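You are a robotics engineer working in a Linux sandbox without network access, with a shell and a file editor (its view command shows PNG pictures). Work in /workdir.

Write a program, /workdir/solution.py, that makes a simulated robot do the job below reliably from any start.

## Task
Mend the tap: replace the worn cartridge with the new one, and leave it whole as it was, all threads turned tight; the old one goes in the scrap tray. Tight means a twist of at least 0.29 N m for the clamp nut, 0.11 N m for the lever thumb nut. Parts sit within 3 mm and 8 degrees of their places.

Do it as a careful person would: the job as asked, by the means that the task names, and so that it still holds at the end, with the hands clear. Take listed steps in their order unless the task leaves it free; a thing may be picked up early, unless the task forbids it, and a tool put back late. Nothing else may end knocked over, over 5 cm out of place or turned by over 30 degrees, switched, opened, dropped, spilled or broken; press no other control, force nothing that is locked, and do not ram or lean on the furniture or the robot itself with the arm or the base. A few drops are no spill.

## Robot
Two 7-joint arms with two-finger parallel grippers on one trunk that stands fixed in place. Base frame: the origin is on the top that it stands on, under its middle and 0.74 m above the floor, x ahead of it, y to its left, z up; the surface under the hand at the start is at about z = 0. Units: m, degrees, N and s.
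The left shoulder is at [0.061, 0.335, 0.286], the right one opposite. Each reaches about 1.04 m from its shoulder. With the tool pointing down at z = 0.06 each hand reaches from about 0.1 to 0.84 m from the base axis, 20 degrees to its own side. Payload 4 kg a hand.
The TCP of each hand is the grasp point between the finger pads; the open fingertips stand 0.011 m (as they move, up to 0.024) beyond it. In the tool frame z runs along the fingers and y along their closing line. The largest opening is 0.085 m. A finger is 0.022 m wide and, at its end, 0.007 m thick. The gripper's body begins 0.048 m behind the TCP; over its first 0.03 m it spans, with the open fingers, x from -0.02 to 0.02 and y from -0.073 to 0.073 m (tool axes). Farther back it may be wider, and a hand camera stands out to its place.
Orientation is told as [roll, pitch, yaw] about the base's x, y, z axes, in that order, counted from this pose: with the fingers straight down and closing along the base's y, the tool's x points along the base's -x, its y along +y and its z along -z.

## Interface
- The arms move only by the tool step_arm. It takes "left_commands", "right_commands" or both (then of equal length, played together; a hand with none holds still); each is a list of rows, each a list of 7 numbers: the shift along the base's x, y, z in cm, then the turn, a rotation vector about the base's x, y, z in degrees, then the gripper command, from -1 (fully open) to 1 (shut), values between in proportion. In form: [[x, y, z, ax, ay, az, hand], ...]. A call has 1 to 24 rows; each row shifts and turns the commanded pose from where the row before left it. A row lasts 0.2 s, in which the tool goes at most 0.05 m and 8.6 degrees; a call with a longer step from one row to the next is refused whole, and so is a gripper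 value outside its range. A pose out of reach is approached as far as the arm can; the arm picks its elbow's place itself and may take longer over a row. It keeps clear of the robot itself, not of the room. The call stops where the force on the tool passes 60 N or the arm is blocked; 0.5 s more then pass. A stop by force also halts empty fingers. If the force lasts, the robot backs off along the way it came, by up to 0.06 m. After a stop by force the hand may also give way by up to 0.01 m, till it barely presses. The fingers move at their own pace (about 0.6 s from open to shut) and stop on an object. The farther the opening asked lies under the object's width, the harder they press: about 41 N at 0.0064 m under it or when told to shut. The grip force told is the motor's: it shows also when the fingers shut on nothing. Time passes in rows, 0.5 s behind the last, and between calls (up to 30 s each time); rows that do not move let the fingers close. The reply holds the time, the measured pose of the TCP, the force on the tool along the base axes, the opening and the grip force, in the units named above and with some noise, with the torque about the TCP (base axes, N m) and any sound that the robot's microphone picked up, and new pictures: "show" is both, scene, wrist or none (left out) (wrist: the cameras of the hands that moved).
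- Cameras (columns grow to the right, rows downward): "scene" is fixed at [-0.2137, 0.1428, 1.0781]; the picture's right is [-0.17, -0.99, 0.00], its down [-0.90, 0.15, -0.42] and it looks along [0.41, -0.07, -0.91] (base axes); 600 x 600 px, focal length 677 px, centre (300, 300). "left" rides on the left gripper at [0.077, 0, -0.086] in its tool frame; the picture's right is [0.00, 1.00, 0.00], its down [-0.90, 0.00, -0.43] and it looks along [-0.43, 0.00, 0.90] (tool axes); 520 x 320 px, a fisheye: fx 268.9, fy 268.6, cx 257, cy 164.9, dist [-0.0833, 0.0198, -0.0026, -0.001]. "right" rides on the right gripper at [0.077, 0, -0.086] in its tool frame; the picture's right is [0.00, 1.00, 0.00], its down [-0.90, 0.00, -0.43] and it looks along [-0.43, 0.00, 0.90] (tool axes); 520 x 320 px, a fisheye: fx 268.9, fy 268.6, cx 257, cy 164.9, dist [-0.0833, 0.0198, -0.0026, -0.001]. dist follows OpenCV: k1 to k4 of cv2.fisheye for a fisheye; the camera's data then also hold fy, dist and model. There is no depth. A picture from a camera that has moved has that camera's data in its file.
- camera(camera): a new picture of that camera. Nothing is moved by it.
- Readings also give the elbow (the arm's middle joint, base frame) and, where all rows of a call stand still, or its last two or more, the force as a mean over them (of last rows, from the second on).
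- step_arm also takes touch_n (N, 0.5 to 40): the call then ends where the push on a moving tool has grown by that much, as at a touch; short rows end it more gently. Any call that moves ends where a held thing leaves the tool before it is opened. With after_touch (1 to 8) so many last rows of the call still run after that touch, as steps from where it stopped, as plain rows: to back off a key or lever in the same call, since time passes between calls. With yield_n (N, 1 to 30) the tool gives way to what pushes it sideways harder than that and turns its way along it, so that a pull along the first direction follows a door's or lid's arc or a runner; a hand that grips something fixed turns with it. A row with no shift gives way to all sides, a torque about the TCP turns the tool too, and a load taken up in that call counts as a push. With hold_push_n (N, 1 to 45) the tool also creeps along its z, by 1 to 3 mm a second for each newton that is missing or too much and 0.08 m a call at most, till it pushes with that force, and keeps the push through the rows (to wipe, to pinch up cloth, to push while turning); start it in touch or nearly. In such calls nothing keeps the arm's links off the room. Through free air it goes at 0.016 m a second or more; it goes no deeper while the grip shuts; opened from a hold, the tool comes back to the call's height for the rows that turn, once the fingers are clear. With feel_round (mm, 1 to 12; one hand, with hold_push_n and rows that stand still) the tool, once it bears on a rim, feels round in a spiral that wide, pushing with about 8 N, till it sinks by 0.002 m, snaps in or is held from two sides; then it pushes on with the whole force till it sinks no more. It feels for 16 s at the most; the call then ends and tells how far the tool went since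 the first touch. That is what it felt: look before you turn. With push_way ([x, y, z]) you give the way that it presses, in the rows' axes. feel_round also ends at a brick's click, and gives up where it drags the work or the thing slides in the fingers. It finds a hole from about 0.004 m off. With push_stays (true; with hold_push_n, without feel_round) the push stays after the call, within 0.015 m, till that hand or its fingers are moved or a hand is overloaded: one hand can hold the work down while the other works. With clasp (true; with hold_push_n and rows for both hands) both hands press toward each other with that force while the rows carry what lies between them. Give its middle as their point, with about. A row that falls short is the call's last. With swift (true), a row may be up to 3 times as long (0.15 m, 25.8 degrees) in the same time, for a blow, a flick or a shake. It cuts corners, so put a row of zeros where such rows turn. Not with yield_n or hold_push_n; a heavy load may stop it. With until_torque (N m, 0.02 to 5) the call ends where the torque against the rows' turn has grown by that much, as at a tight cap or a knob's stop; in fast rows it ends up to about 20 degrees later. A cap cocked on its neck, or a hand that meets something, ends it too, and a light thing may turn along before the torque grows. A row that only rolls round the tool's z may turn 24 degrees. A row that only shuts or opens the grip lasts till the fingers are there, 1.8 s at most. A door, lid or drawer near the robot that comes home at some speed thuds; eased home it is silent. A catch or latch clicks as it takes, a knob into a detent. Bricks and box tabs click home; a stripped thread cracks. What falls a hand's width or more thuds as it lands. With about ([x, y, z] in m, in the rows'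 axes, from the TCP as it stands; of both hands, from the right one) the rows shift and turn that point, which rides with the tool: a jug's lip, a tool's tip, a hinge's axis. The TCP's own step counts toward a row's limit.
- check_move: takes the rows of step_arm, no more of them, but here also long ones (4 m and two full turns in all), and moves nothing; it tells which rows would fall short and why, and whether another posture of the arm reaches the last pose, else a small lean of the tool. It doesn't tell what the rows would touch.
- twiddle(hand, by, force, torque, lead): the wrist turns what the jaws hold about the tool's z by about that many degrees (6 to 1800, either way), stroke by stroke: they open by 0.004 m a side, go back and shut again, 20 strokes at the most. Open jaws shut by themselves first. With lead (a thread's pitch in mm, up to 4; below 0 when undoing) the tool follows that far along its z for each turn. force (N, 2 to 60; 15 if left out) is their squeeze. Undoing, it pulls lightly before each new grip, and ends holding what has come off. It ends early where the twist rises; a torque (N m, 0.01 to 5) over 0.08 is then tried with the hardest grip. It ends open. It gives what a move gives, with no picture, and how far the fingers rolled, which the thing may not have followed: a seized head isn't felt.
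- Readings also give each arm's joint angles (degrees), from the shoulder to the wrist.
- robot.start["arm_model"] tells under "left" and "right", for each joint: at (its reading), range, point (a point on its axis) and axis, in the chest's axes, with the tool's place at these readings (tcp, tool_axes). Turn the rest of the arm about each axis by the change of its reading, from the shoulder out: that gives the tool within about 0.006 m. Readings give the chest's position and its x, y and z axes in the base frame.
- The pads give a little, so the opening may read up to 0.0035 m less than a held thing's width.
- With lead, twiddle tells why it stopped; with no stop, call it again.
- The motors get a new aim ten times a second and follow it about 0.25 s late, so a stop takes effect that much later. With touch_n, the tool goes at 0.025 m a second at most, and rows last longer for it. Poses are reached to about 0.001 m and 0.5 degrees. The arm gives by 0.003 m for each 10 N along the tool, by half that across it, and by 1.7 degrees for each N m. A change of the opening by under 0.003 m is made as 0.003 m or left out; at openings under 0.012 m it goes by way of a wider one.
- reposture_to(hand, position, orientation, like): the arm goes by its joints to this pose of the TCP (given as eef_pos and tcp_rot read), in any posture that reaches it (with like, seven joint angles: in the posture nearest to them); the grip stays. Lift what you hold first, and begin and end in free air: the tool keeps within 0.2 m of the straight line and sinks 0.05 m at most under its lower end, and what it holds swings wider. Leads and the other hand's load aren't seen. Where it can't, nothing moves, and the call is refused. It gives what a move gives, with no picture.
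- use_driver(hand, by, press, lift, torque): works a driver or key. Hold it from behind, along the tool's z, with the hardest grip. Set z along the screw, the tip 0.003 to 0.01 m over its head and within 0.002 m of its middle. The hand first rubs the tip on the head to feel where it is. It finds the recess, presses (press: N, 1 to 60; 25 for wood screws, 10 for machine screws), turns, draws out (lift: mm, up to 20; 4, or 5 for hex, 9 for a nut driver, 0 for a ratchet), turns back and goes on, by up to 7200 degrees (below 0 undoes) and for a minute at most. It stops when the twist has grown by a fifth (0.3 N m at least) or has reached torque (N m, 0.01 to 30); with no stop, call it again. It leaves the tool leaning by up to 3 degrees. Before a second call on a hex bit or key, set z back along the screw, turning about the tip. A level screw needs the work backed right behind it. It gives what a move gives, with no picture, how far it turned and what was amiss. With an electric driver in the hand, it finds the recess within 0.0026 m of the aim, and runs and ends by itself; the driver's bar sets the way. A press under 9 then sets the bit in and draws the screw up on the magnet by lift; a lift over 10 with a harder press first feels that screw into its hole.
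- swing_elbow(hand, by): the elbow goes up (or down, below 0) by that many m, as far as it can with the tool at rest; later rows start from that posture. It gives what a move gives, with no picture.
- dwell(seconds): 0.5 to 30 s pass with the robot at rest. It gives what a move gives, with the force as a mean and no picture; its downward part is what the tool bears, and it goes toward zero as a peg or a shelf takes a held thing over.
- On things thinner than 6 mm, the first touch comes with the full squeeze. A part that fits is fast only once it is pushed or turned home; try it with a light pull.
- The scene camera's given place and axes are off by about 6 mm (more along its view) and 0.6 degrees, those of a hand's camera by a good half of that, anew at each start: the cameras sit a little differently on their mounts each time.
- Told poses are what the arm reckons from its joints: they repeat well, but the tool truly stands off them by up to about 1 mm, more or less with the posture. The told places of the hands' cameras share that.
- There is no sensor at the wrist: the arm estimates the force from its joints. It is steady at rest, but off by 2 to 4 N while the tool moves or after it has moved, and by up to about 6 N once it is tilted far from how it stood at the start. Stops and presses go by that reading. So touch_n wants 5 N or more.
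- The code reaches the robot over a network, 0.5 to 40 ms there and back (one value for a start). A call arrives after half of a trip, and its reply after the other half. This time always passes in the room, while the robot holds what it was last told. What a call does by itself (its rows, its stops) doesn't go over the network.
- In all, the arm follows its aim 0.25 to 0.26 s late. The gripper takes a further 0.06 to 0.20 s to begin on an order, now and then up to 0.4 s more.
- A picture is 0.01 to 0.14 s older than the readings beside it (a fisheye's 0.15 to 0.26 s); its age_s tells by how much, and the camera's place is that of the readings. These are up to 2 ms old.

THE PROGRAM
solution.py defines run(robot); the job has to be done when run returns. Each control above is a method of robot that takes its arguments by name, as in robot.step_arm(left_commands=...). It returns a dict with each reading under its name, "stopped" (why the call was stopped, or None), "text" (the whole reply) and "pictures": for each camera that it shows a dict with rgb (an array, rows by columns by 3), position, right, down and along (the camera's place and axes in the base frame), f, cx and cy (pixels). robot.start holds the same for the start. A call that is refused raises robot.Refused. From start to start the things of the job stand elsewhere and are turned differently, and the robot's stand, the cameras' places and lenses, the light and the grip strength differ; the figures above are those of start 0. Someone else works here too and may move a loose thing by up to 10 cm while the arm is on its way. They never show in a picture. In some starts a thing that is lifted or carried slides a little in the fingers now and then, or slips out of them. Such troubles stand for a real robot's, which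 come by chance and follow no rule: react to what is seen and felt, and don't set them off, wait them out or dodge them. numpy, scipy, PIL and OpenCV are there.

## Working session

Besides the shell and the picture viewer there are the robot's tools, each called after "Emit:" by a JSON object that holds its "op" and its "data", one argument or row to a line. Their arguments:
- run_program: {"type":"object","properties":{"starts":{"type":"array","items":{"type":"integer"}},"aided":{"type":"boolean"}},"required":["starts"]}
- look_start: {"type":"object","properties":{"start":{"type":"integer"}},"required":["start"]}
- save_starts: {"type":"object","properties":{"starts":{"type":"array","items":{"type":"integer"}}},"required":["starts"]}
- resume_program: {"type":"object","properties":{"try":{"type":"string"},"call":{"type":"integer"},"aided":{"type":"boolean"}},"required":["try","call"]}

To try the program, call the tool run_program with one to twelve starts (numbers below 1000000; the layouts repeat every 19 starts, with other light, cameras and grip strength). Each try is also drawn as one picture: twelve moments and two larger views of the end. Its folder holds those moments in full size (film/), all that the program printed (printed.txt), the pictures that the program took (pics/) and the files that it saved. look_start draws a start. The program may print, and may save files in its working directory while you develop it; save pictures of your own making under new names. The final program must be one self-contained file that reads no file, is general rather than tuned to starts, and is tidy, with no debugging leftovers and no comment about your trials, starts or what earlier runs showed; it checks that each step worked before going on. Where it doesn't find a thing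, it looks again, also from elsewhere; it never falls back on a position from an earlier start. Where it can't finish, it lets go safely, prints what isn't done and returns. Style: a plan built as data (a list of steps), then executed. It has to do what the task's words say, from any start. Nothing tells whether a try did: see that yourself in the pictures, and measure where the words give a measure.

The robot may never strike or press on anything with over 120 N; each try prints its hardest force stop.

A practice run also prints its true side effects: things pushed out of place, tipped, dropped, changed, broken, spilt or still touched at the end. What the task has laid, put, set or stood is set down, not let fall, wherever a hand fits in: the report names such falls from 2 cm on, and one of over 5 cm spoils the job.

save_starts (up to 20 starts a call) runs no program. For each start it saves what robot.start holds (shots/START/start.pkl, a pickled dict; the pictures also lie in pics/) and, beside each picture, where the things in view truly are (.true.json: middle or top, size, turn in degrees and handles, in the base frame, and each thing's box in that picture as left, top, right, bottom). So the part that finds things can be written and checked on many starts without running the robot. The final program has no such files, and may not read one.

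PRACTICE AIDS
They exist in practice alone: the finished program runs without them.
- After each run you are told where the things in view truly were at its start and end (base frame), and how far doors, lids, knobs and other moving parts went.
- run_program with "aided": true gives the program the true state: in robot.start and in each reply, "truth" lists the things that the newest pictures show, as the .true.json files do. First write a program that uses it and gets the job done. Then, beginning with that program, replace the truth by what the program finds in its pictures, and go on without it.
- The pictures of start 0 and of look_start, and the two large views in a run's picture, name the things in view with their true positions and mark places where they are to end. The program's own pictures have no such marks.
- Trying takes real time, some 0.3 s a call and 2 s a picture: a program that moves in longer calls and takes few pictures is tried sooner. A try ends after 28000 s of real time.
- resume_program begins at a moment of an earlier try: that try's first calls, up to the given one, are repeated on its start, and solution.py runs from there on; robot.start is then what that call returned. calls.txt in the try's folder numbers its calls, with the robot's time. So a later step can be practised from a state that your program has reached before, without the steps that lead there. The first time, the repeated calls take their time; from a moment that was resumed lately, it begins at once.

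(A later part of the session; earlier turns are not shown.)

View /workdir/dev/m0.png

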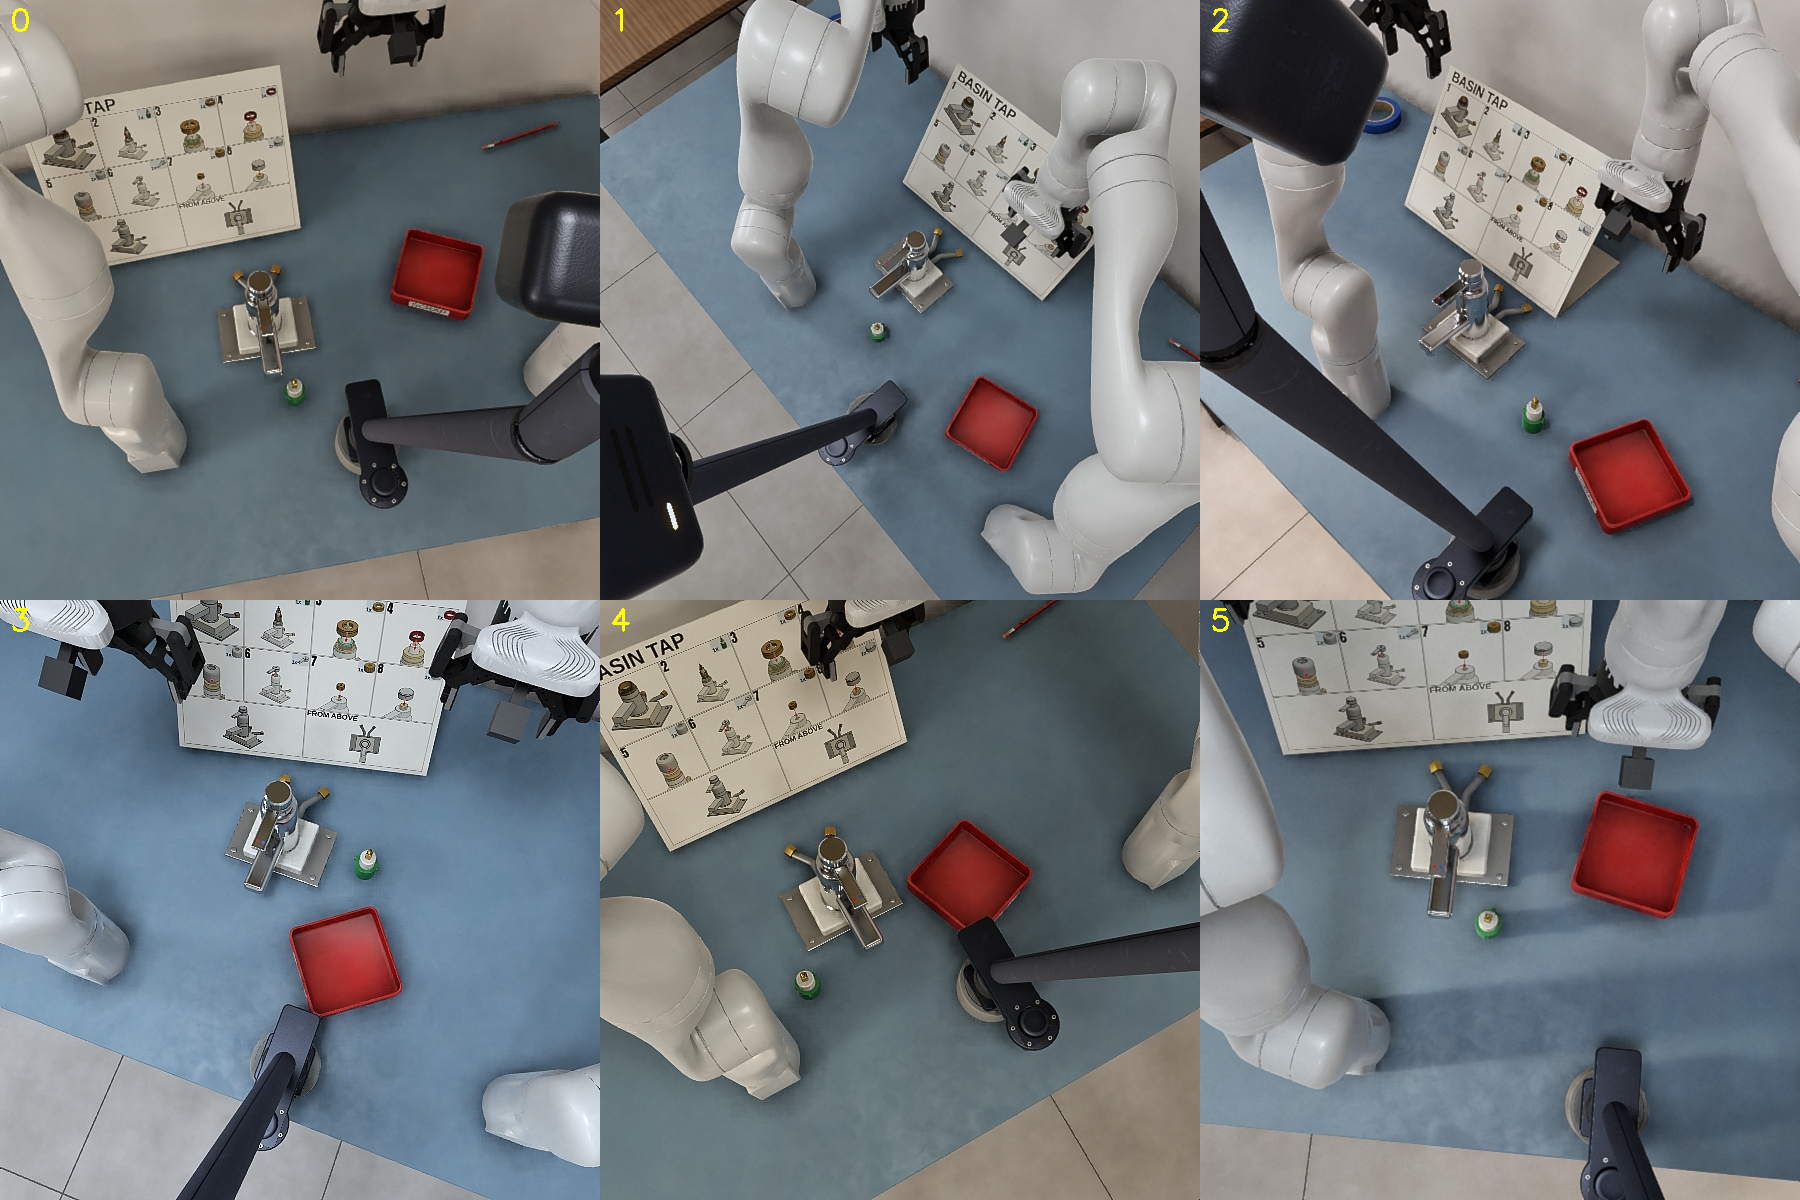

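View /workdir/dev/m6.png

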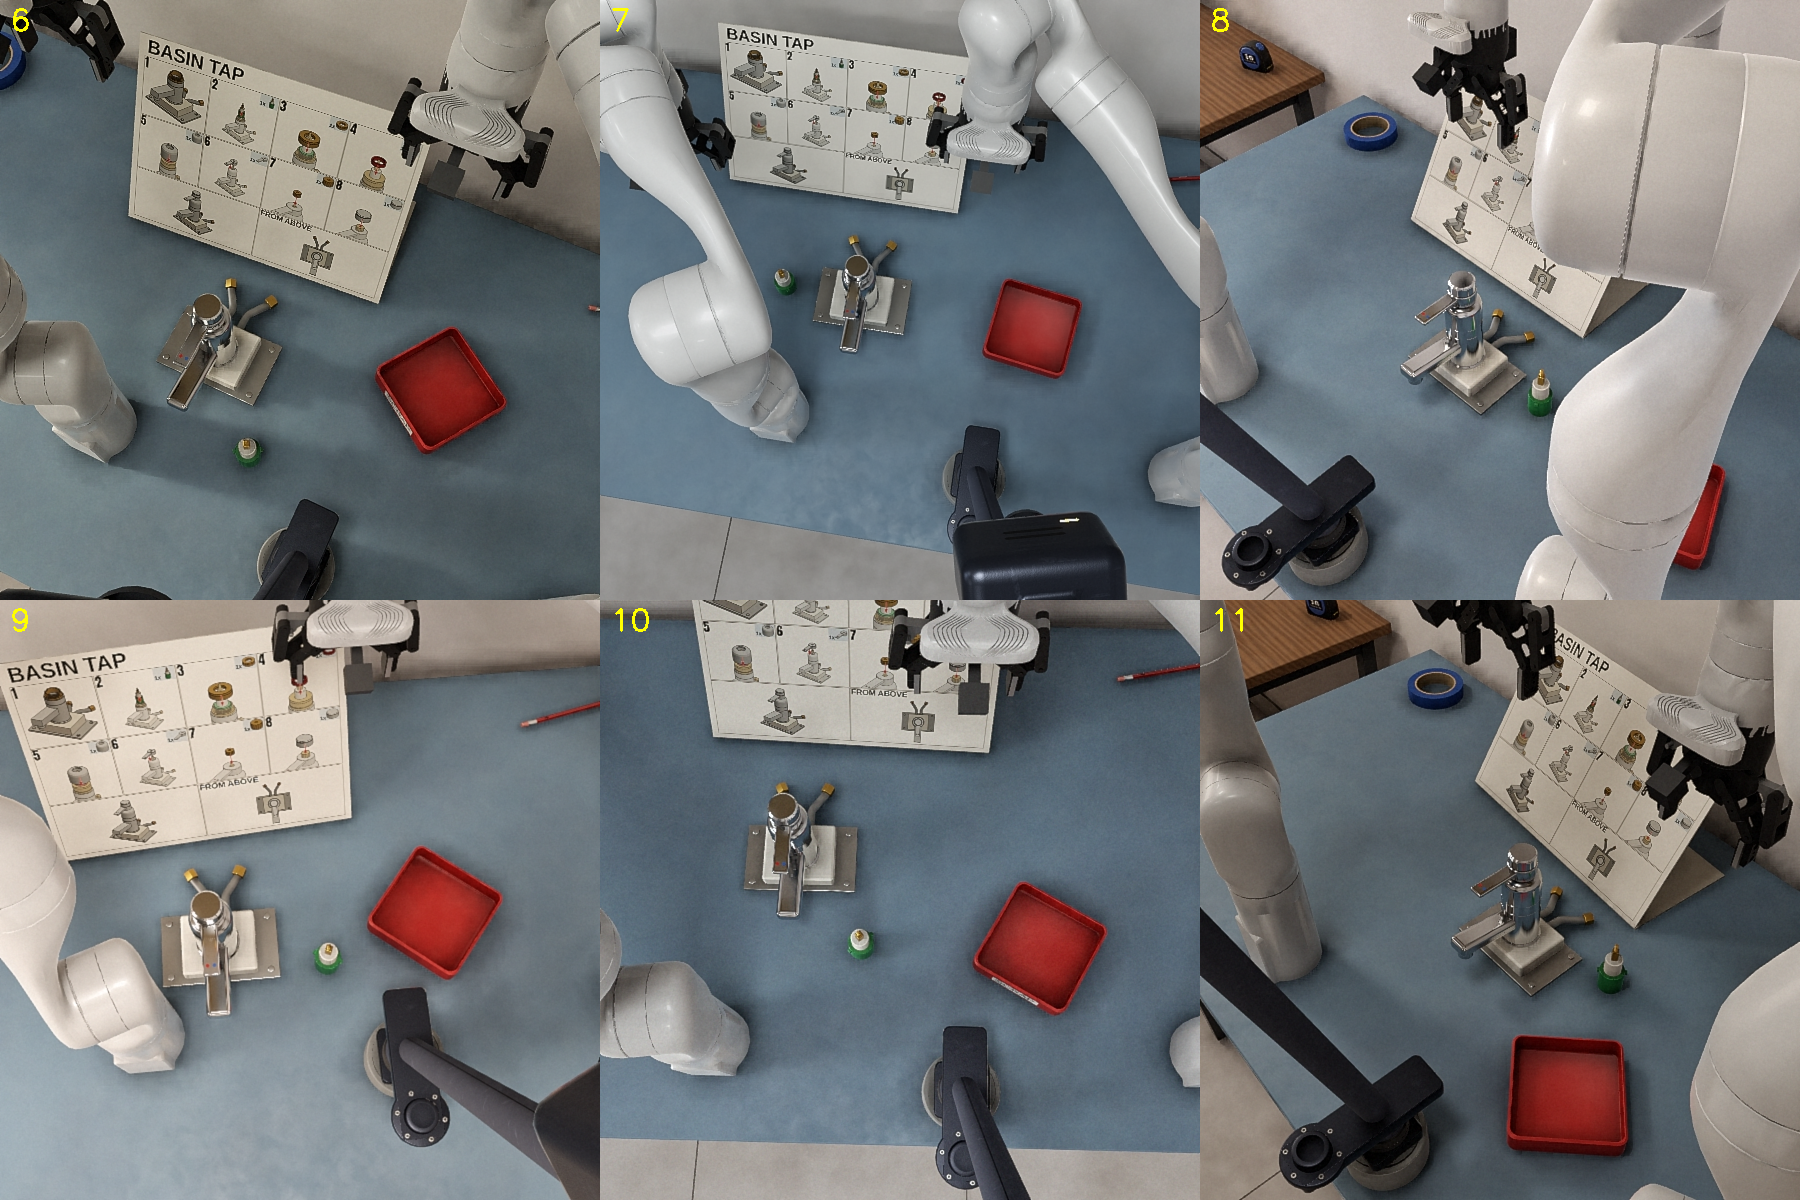

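View /workdir/dev/m12.png

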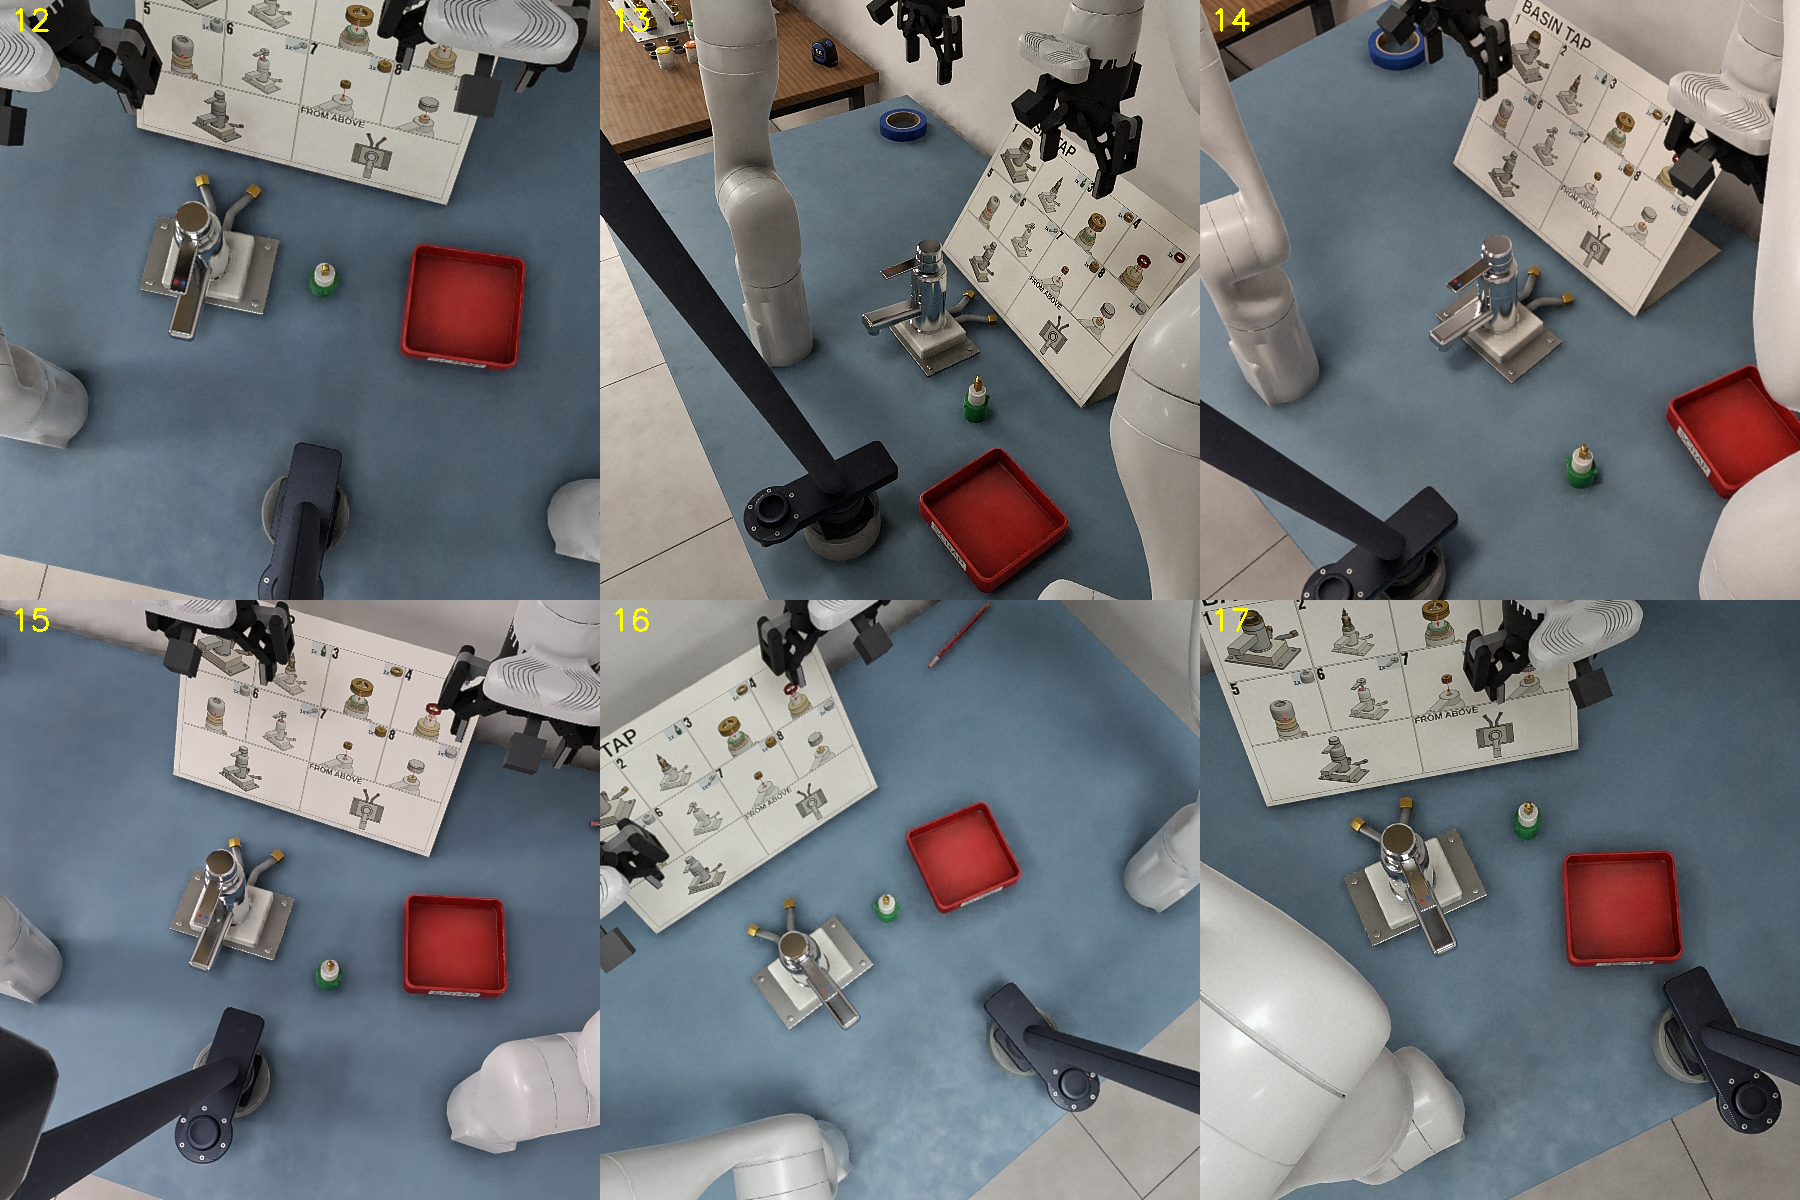

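View /workdir/shots/18/pics/000_scene.png

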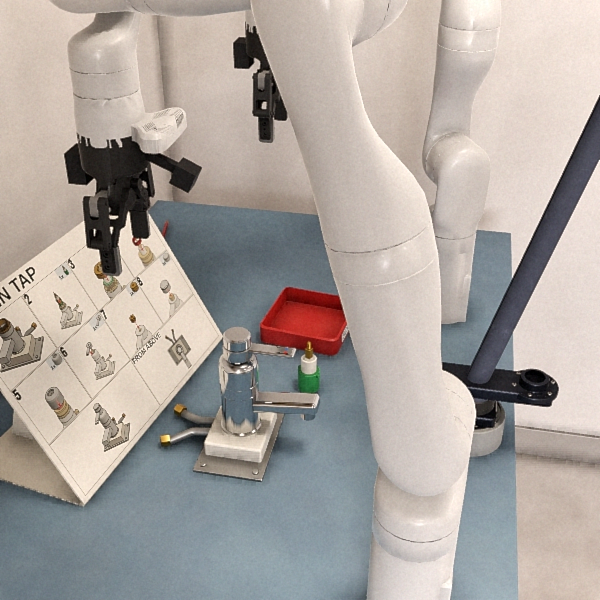

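```bash
cd /workdir; cat > dev/lib0.py <<'E'
import numpy as np, cv2, pickle, time
from scipy.spatial.transform import Rotation as Rot
R0=np.diag([-1.,1.,-1.])
def rpy(r,p,y): return Rot.from_euler('xyz',[r,p,y],degrees=True).as_matrix()@R0
def g_of(w): return float(np.clip(1-2*w/0.085,-1,1))
class Arm:
    def __init__(s,robot,hand):
        s.robot=robot; s.h=hand; s.r=robot.start; s.g=-1.; s.n=0
        s.cp=s.p.copy(); s.cR=s.R.copy()
        if s.r[hand+'_grasp_force']>5: s.g=1.
        else: s.g=g_of(s.r[hand+'_opening'])
    @property
    def p(s): return np.array(s.r[s.h+'_eef_pos'])
    @property
    def R(s): return rpy(*s.r[s.h+'_tcp_rot'])
    def log(s,tag=''):
        r=s.r;h=s.h
        print(f"{tag:14s} t={r['t']} p={r[h+'_eef_pos']} rot={r[h+'_tcp_rot']} F={r[h+'_contact_force']} T={r[h+'_ft_torque']} op={r[h+'_opening']} gf={r[h+'_grasp_force']} q={r[h+'_joint angles']} stop={r['stopped']}")
        extra=[l for l in r['text'].split('\n') if not l.startswith(('left_','right_','t:','chest'))]
        if extra: print('      ',extra)
    def rows(s,rows,tag='',**k):
        s.r=s.robot.step_arm(**{s.h+'_commands':[[float(v) for v in r] for r in rows]},**k)
        s.g=rows[-1][6]
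        s.log(tag); return s.r
    def go(s,p=None,R=None,g=None,v=0.04,w=8,tag='go',**k):
        p=s.p if p is None else np.array(p,float); R=s.R if R is None else R
        g=s.g if g is None else g
        d=p-s.p; rv=Rot.from_matrix(R@s.R.T).as_rotvec(degrees=True)
        n=max(1,int(np.ceil(max(np.linalg.norm(d)/v,np.linalg.norm(rv)/w))))
        row=list(d*100/n)+list(rv/n)+[g]
        while n>0:
            m=min(n,24); s.rows([row]*m,tag,**k); n-=m
            if s.r['stopped']: break
        return s.r
    def by(s,d,**k): return s.go(s.p+np.array(d),**k)
    def grip(s,g,tag='grip'): return s.rows([[0,0,0,0,0,0,g]],tag)
    def pic(s,name,cam=None):
        cam=cam or s.h
        r=s.robot.camera(camera=cam); P=r['pictures'][cam]
        P=dict(P); P['tcp']=s.p; P['R']=s.R; P['truth']=r.get('truth'); P['opening']=s.r[s.h+'_opening']
        pickle.dump(P,open(f'{name}.pkl','wb')); cv2.imwrite(f'{name}.png',P['rgb'][:,:,::-1]); return P
    def call(s,name,**k):
        s.r=getattr(s.robot,name)(**k); s.log(name); return s.r
CAM=np.array([0.077,0,-0.086]); LOOK=np.array([-0.43,0,0.903])
def viewpose(target,dist,R):
    return np.array(target)-R@(CAM+LOOK*dist)
def truth(robot,name):
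    t=robot.start['truth']
    if isinstance(t,dict): t=t.get('things',t)
    for th in t:
        if th['name']==name: return th
E
cat dev/lib0.py > solution.py; cat >> solution.py <<'E'
def run(robot):
    print(robot.start['truth'])
    a=Arm(robot,'left')
    R=rpy(0,-25,0)
    for i,(y,x,z) in enumerate([(0.36,0.52,0.19),(0.25,0.52,0.19),(0.14,0.52,0.19),(0.14,0.47,0.11),(0.25,0.47,0.11),(0.36,0.47,0.11)]):
        a.go(viewpose((x,y,z),0.17,R),R)
        a.pic(f'leaf{i}')
    a.go((0.3,0.2,0.3),rpy(0,0,0))
    T=np.array([0.225,0.13,0.17])
    a.go(T+[0,0,0.05],rpy(0,0,0)); a.pic('tap0')
    a.go(T+[0,0,0.05],rpy(0,0,-90)); a.pic('tap1')
    a.go(T+[0,0,0.1],rpy(0,0,-90)); a.pic('tap2')
    R=rpy(0,-40,-90)
    a.go(viewpose(T+[0,0,0.06],0.2,R),R)
    a.go(viewpose(T-[0,0,0.01],0.2,R),R); a.pic('tap3')
    a.go(viewpose(T+[0,0,0.1],0.2,R),R)
    a.go((0.15,0.1,0.3),rpy(0,0,-90))
    a.go((0.097,0.1,0.25),rpy(0,0,-90)); a.pic('cart0')
    a.pic('sc','scene')
E
```

```text
(no output)
```

Emit:
{"op": "run_program", "data": {
  "starts": [0],
  "aided": true
}}

```text
start 0: the program ran to its end; ended at 25 s after 27 calls; force stops 0; side effects: none; picture: runs/002_start0/film.png
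truly, at the start (base frame, m): new cartridge middle [0.097, 0.1, 0.044], turned -7.0 degrees; tap lever middle [0.195, 0.13, 0.163], turned -90.0 degrees; tap dome middle [0.225, 0.13, 0.131], turned -90.0 degrees; lever cap middle [0.225, 0.13, 0.181], turned -90.0 degrees; scrap tray top [0.273, -0.185, 0.004], turned -116.0 degrees; leaflet middle [0.498, 0.252, 0.133], turned -87.0 degrees; masking tape middle [0.53, 0.73, 0.013], turned -90.0 degrees
truly, at the end (base frame, m): new cartridge middle [0.097, 0.1, 0.044], turned -7.0 degrees; tap lever middle [0.195, 0.13, 0.163], turned -90.0 degrees; tap dome middle [0.225, 0.13, 0.131], turned -90.0 degrees; lever cap middle [0.225, 0.13, 0.181], turned -90.0 degrees; scrap tray top [0.273, -0.185, 0.004], turned -116.0 degrees; scrap tray middle [0.273, -0.185, 0.018], turned -116.0 degrees
16.2, 71.4, 135.2, -58.9, 25.7, -113.4] stop=None
       ["left joints allow a turn about the tool's z of: [360.0, -80.0]"]
go             t=11.2 p=[0.2992, 0.2011, 0.2997] rot=[0.3, -0.3, 0.2] F=[2.3, 1.3, -2.2] T=[-0.15, 0.36, 0.03] op=0.0852 gf=0.0 q=[106.2, 35.7, 121.7, 113.2, -29.6, 87.4, -158.0] stop=None
       ["left joints allow a turn about the tool's z of: [360.0, -50.0]"]
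go             t=13.7 p=[0.2251, 0.1298, 0.2199] rot=[-0.3, -0.1, 0.2] F=[-0.7, 1.0, -2.3] T=[-0.26, -0.01, -0.01] op=0.0852 gf=0.1 q=[102.5, 68.4, 134.2, 125.9, -44.9, 108.2, -140.4] stop=None
       ["left joints allow a turn about the tool's z of: [0.0, -40.0]"]
go             t=16.7 p=[0.2254, 0.129, 0.2198] rot=[-0.3, 0.2, -90.3] F=[-0.8, 0.1, -2.0] T=[-0.07, 0.12, -0.13] op=0.0852 gf=0.0 q=[102.4, 68.6, 133.7, 125.3, -44.8, 108.4, -50.4] stop=None
       ["left joints allow a turn about the tool's z of: [0.0, -130.0]"]
go             t=17.6 p=[0.2249, 0.13, 0.2705] rot=[0.3, 0.1, -90.1] F=[2.1, 0.0, -2.3] T=[-0.05, 0.42, -0.22] op=0.0852 gf=0.1 q=[104.6, 63.1, 137.1, 118.8, -40.5, 110.5, -54.2] stop=None
       ["left joints allow a turn about the tool's z of: [0.0, -120.0]"]
go             t=19.4 p=[0.2252, 0.1984, 0.2969] rot=[0.0, -40.3, -90.0] F=[0.0, 0.7, -0.9] T=[-0.07, -0.19, 0.1] op=0.0852 gf=0.1 q=[101.8, 19.5, 145.9, 134.8, -36.1, 95.2, -33.5] stop=None
       ["left joints allow a turn about the tool's z of: [220.0, -40.0]"]
go             t=20.3 p=[0.2246, 0.1969, 0.2265] rot=[-0.2, -40.3, -90.0] F=[0.6, 1.2, 1.2] T=[0.0, 0.09, 0.03] op=0.0852 gf=0.0 q=[91.0, 9.0, 126.6, 145.0, -39.8, 73.8, -29.3] stop=None
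       ["left joints allow a turn about the tool's z of: [210.0, -90.0]"]
go             t=21.5 p=[0.2241, 0.1982, 0.3366] rot=[-0.2, -39.0, -89.7] F=[-1.2, 2.1, -0.8] T=[-0.2, -0.14, 0.09] op=0.0852 gf=0.1 q=[102.9, 23.9, 150.2, 128.2, -35.2, 104.9, -36.9] stop=None
       ["left joints allow a turn about the tool's z of: [220.0, -50.0]"]
go             t=24.1 p=[0.1507, 0.1004, 0.2994] rot=[0.0, -0.3, -89.9] F=[-0.5, 0.6, -1.1] T=[-0.15, 0.03, -0.08] op=0.0852 gf=0.1 q=[135.3, 49.6, 133.4, 116.2, -34.6, 100.6, -87.1] stop=None
       ["left joints allow a turn about the tool's z of: [300.0, 0.0]"]
go             t=25.0 p=[0.097, 0.1, 0.2508] rot=[0.3, 0.1, -90.4] F=[0.9, -0.2, -2.3] T=[0.09, 0.12, -0.08] op=0.0852 gf=0.0 q=[142.5, 57.7, 134.7, 124.9, -37.6, 100.2, -88.5] stop=None
       ["left joints allow a turn about the tool's z of: [300.0, -20.0]"]
```

```bash
cd /workdir; ls -R runs/002_start0; cat runs/002_start0/calls.txt | cut -c1-200; head -c 3000 runs/002_start0/printed.txt; cat > dev/mo.py <<'E'
import sys,cv2,numpy as np
# mo.py out cols scale [crop=x0,y0,x1,y1] files...
out,cols,sc=sys.argv[1],int(sys.argv[2]),float(sys.argv[3]); fs=sys.argv[4:]
crop=None
if fs[0].startswith('crop='): crop=[int(v) for v in fs[0][5:].split(',')]; fs=fs[1:]
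ims=[]
for f in fs:
    im=cv2.imread(f)
    if crop: im=im[crop[1]:crop[3],crop[0]:crop[2]]
    im=cv2.resize(im,None,fx=sc,fy=sc,interpolation=cv2.INTER_CUBIC)
    p=f.split('/'); cv2.putText(im,(p[1][:3]+':' if len(p)>2 else '')+p[-1][:-4],(3,14),0,0.5,(0,255,255),1)
    ims.append(im)
H=max(i.shape[0] for i in ims);W=max(i.shape[1] for i in ims)
ims=[cv2.copyMakeBorder(i,0,H-i.shape[0],0,W-i.shape[1],0) for i in ims]
while len(ims)%cols: ims.append(ims[0]*0)
cv2.imwrite(out,np.vstack([np.hstack(ims[i:i+cols]) for i in range(0,len(ims),cols)]))
E
```

```text
runs/002_start0:
calls.txt
cart0.pkl
cart0.png
film
film.png
leaf0.pkl
leaf0.png
leaf1.pkl
leaf1.png
leaf2.pkl
leaf2.png
leaf3.pkl
leaf3.png
leaf4.pkl
leaf4.png
leaf5.pkl
leaf5.png
pics
printed.txt
sc.pkl
sc.png
solution.py
tap0.pkl
tap0.png
tap1.pkl
tap1.png
tap2.pkl
tap2.png
tap3.pkl
tap3.png

runs/002_start0/film:
00_0s.png
01_6s.png
02_6s.png
03_11s.png
04_11s.png
05_17s.png
06_17s.png
07_24s.png
08_24s.png
09_25s.png
10_25s.png
11_25s.png

runs/002_start0/pics:
000_left.json
000_left.png
000_right.json
000_right.png
000_scene.json
000_scene.png
002_left.json
002_left.png
004_left.json
004_left.png
006_left.json
006_left.png
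009_left.json
009_left.png
011_left.json
011_left.png
013_left.json
013_left.png
017_left.json
017_left.png
020_left.json
020_left.png
022_left.json
022_left.png
025_left.json
025_left.png
030_left.json
030_left.png
031_scene.json
031_scene.png
1 1.4 s step_arm
2 1.4 s camera
3 2.6 s step_arm
4 2.6 s camera
5 4.5 s step_arm
6 4.5 s camera
7 5.8 s step_arm
8 5.8 s camera
9 7.1 s step_arm
10 7.1 s camera
11 9.1 s step_arm
12 9.1 s camera
13 11.2 s step_arm
14 13.7 s step_arm
15 13.8 s camera
16 16.7 s step_arm
17 16.7 s camera
18 17.6 s step_arm
19 17.6 s camera
20 19.4 s step_arm
21 20.3 s step_arm
22 20.3 s camera
23 21.5 s step_arm
24 24.1 s step_arm
25 25.0 s step_arm
26 25.0 s camera
27 25.0 s camera
[{'name': 'new cartridge', 'centre': [0.097, 0.1, 0.044], 'size': [0.042, 0.035, 0.088], 'yaw': -7.0, 'tilt': 0, 'foot_top_z': [0.0, 0.089]}, {'name': 'tap lever', 'centre': [0.195, 0.13, 0.163], 'size': [0.04, 0.1, 0.018], 'yaw': -90.0, 'tilt': 0, 'foot_top_z': [0.154, 0.172]}, {'name': 'tap dome', 'centre': [0.225, 0.13, 0.131], 'size': [0.055, 0.055, 0.038], 'yaw': -90.0, 'tilt': 0, 'foot_top_z': [0.112, 0.151]}, {'name': 'lever cap', 'centre': [0.225, 0.13, 0.181], 'size': [0.037, 0.037, 0.017], 'yaw': -90.0, 'tilt': 0, 'foot_top_z': [0.173, 0.19]}, {'name': 'scrap tray', 'top': [0.273, -0.185, 0.004], 'size': [0.126, 0.126], 'yaw': -116.0}, {'name': 'leaflet', 'centre': [0.498, 0.252, 0.133], 'size': [0.42, 0.193, 0.265], 'yaw': -87.0, 'tilt': 0, 'foot_top_z': [0.0, 0.265]}, {'name': 'masking tape', 'centre': [0.53, 0.73, 0.013], 'size': [0.112, 0.112, 0.025], 'yaw': -90.0, 'tilt': 0, 'foot_top_z': [0.0, 0.025]}]
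go             t=1.4 p=[0.4953, 0.3595, 0.2526] rot=[-0.1, -24.8, 0.2] F=[-0.1, 1.7, -4.6] T=[-0.33, -0.35, -0.22] op=0.0852 gf=0.0 q=[45.9, 7.7, 58.3, 118.4, -19.7, 34.4, -155.4] stop=None
       ["left joints allow a turn about the tool's z of: [340.0, -60.0]"]
go             t=2.6 p=[0.4951, 0.2495, 0.253] rot=[0.4, -25.4, -0.1] F=[0.4, 1.0, -4.9] T=[-0.04, -0.22, -0.17] op=0.0852 gf=0.0 q=[75.4, 12.3, 71.6, 117.8, -15.1, 33.6, -176.1] stop=None
       ["left joints allow a turn about the tool's z of: [360.0, -50.0]"]
go             t=4.5 p=[0.4949, 0.1417, 0.2526] rot=[-0.4, -24.9, -0.1] F=[0.9, 0.6, -4.4] T=[-0.11, -0.16, -0.2] op=0.0852 gf=0.0 q=[88.3, 26.9, 80.4, 110.9, -31.5, 42.4, -175.2] stop=None
       ["left joints allow a turn about the tool's z of: [360.0, -30.0]"]
go             t=5.8 p=[0.4452, 0.1407, 0.1726] rot=[0.2, -24.9, 0.1] F=[-0.3, 1.2, -4.0] T=[-0.28, -0.35, 0.0] op=0.0852 gf=0.0 q=[93.2, 36.3, 83.3, 125.3, -54.1, 34.7, -157.9] stop=None
       ["left joints allow a turn about the tool's z of: [360.0, -30.0]"]
go             t=7.1 p=[0.4446, 0.2495, 0.1735] rot=[0.2, -24.9, -0.3] F=[1.0, 0.6, -3.2] T=[-0.15, -0.06, -0.07] op=0.0852 gf=0.1 q=[79.4, 23.4, 80.9, 133.5, -54.9, 26.1, -137.4] stop=None
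       ["left joints allow a turn about the tool's z of: [360.0, -50.0]"]
go             t=9.1 p=[0.4455, 0.3578, 0.1723] rot=[0.0, -25.0, 0.0] F=[0.7, 2.0, -6.9] T=[-0.28, -0.36, -0.12] op=0.0852 gf=0.0 q=[52.0, 16.2, 71.4, 135.2, -58.9, 25.7, -113.4] stop=None
       ["left joints allow a turn about the tool's z of: [360.0, -80.0]"]
go             t=11.2 p=[0.2992, 0.2011, 0.2997] rot=[0.3, -0.3, 0.2] F=[2.3, 1.3, -2.2] T=[-0.15, 0.36, 0.03] op=0.0852 gf=0.0 q=[106.2, 35.7, 121.7, 113.2, -29.6, 87.4, -158.0] stop=None
       ["left joints allow a turn about the tool's z of: [360.0, -50.0]"]
go             t=13.7 p=[0.2251, 0.1298, 0.2199] rot=[-0.3, -0.1, 0.2] F=[-0.7, 1.0, -2.3] T=[-0.26, -0.01, -0.01] op=0.0852 gf=0.1 q=[102.5, 68.4, 134.2, 125.9, -44.9, 108.2, -140.4] stop=None
       ["left joints allow a tu
```

```bash
cd /workdir; r=runs/002_start0; python3 - <<'E'
import cv2,numpy as np
r='runs/002_start0/'
ims=[cv2.resize(cv2.imread(r+f'leaf{i}.png')[::-1,::-1],None,fx=1.8,fy=1.8,interpolation=cv2.INTER_CUBIC) for i in (0,1,2,5,4,3)]
cv2.imwrite('dev/a.png',np.vstack([np.hstack(ims[0:2]),np.hstack([ims[2],ims[5]]),np.hstack(ims[3:5])]))
E
python3 dev/mo.py dev/b.png 2 1.8 $r/tap?.png $r/cart0.png
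```

```text
(no output)
```

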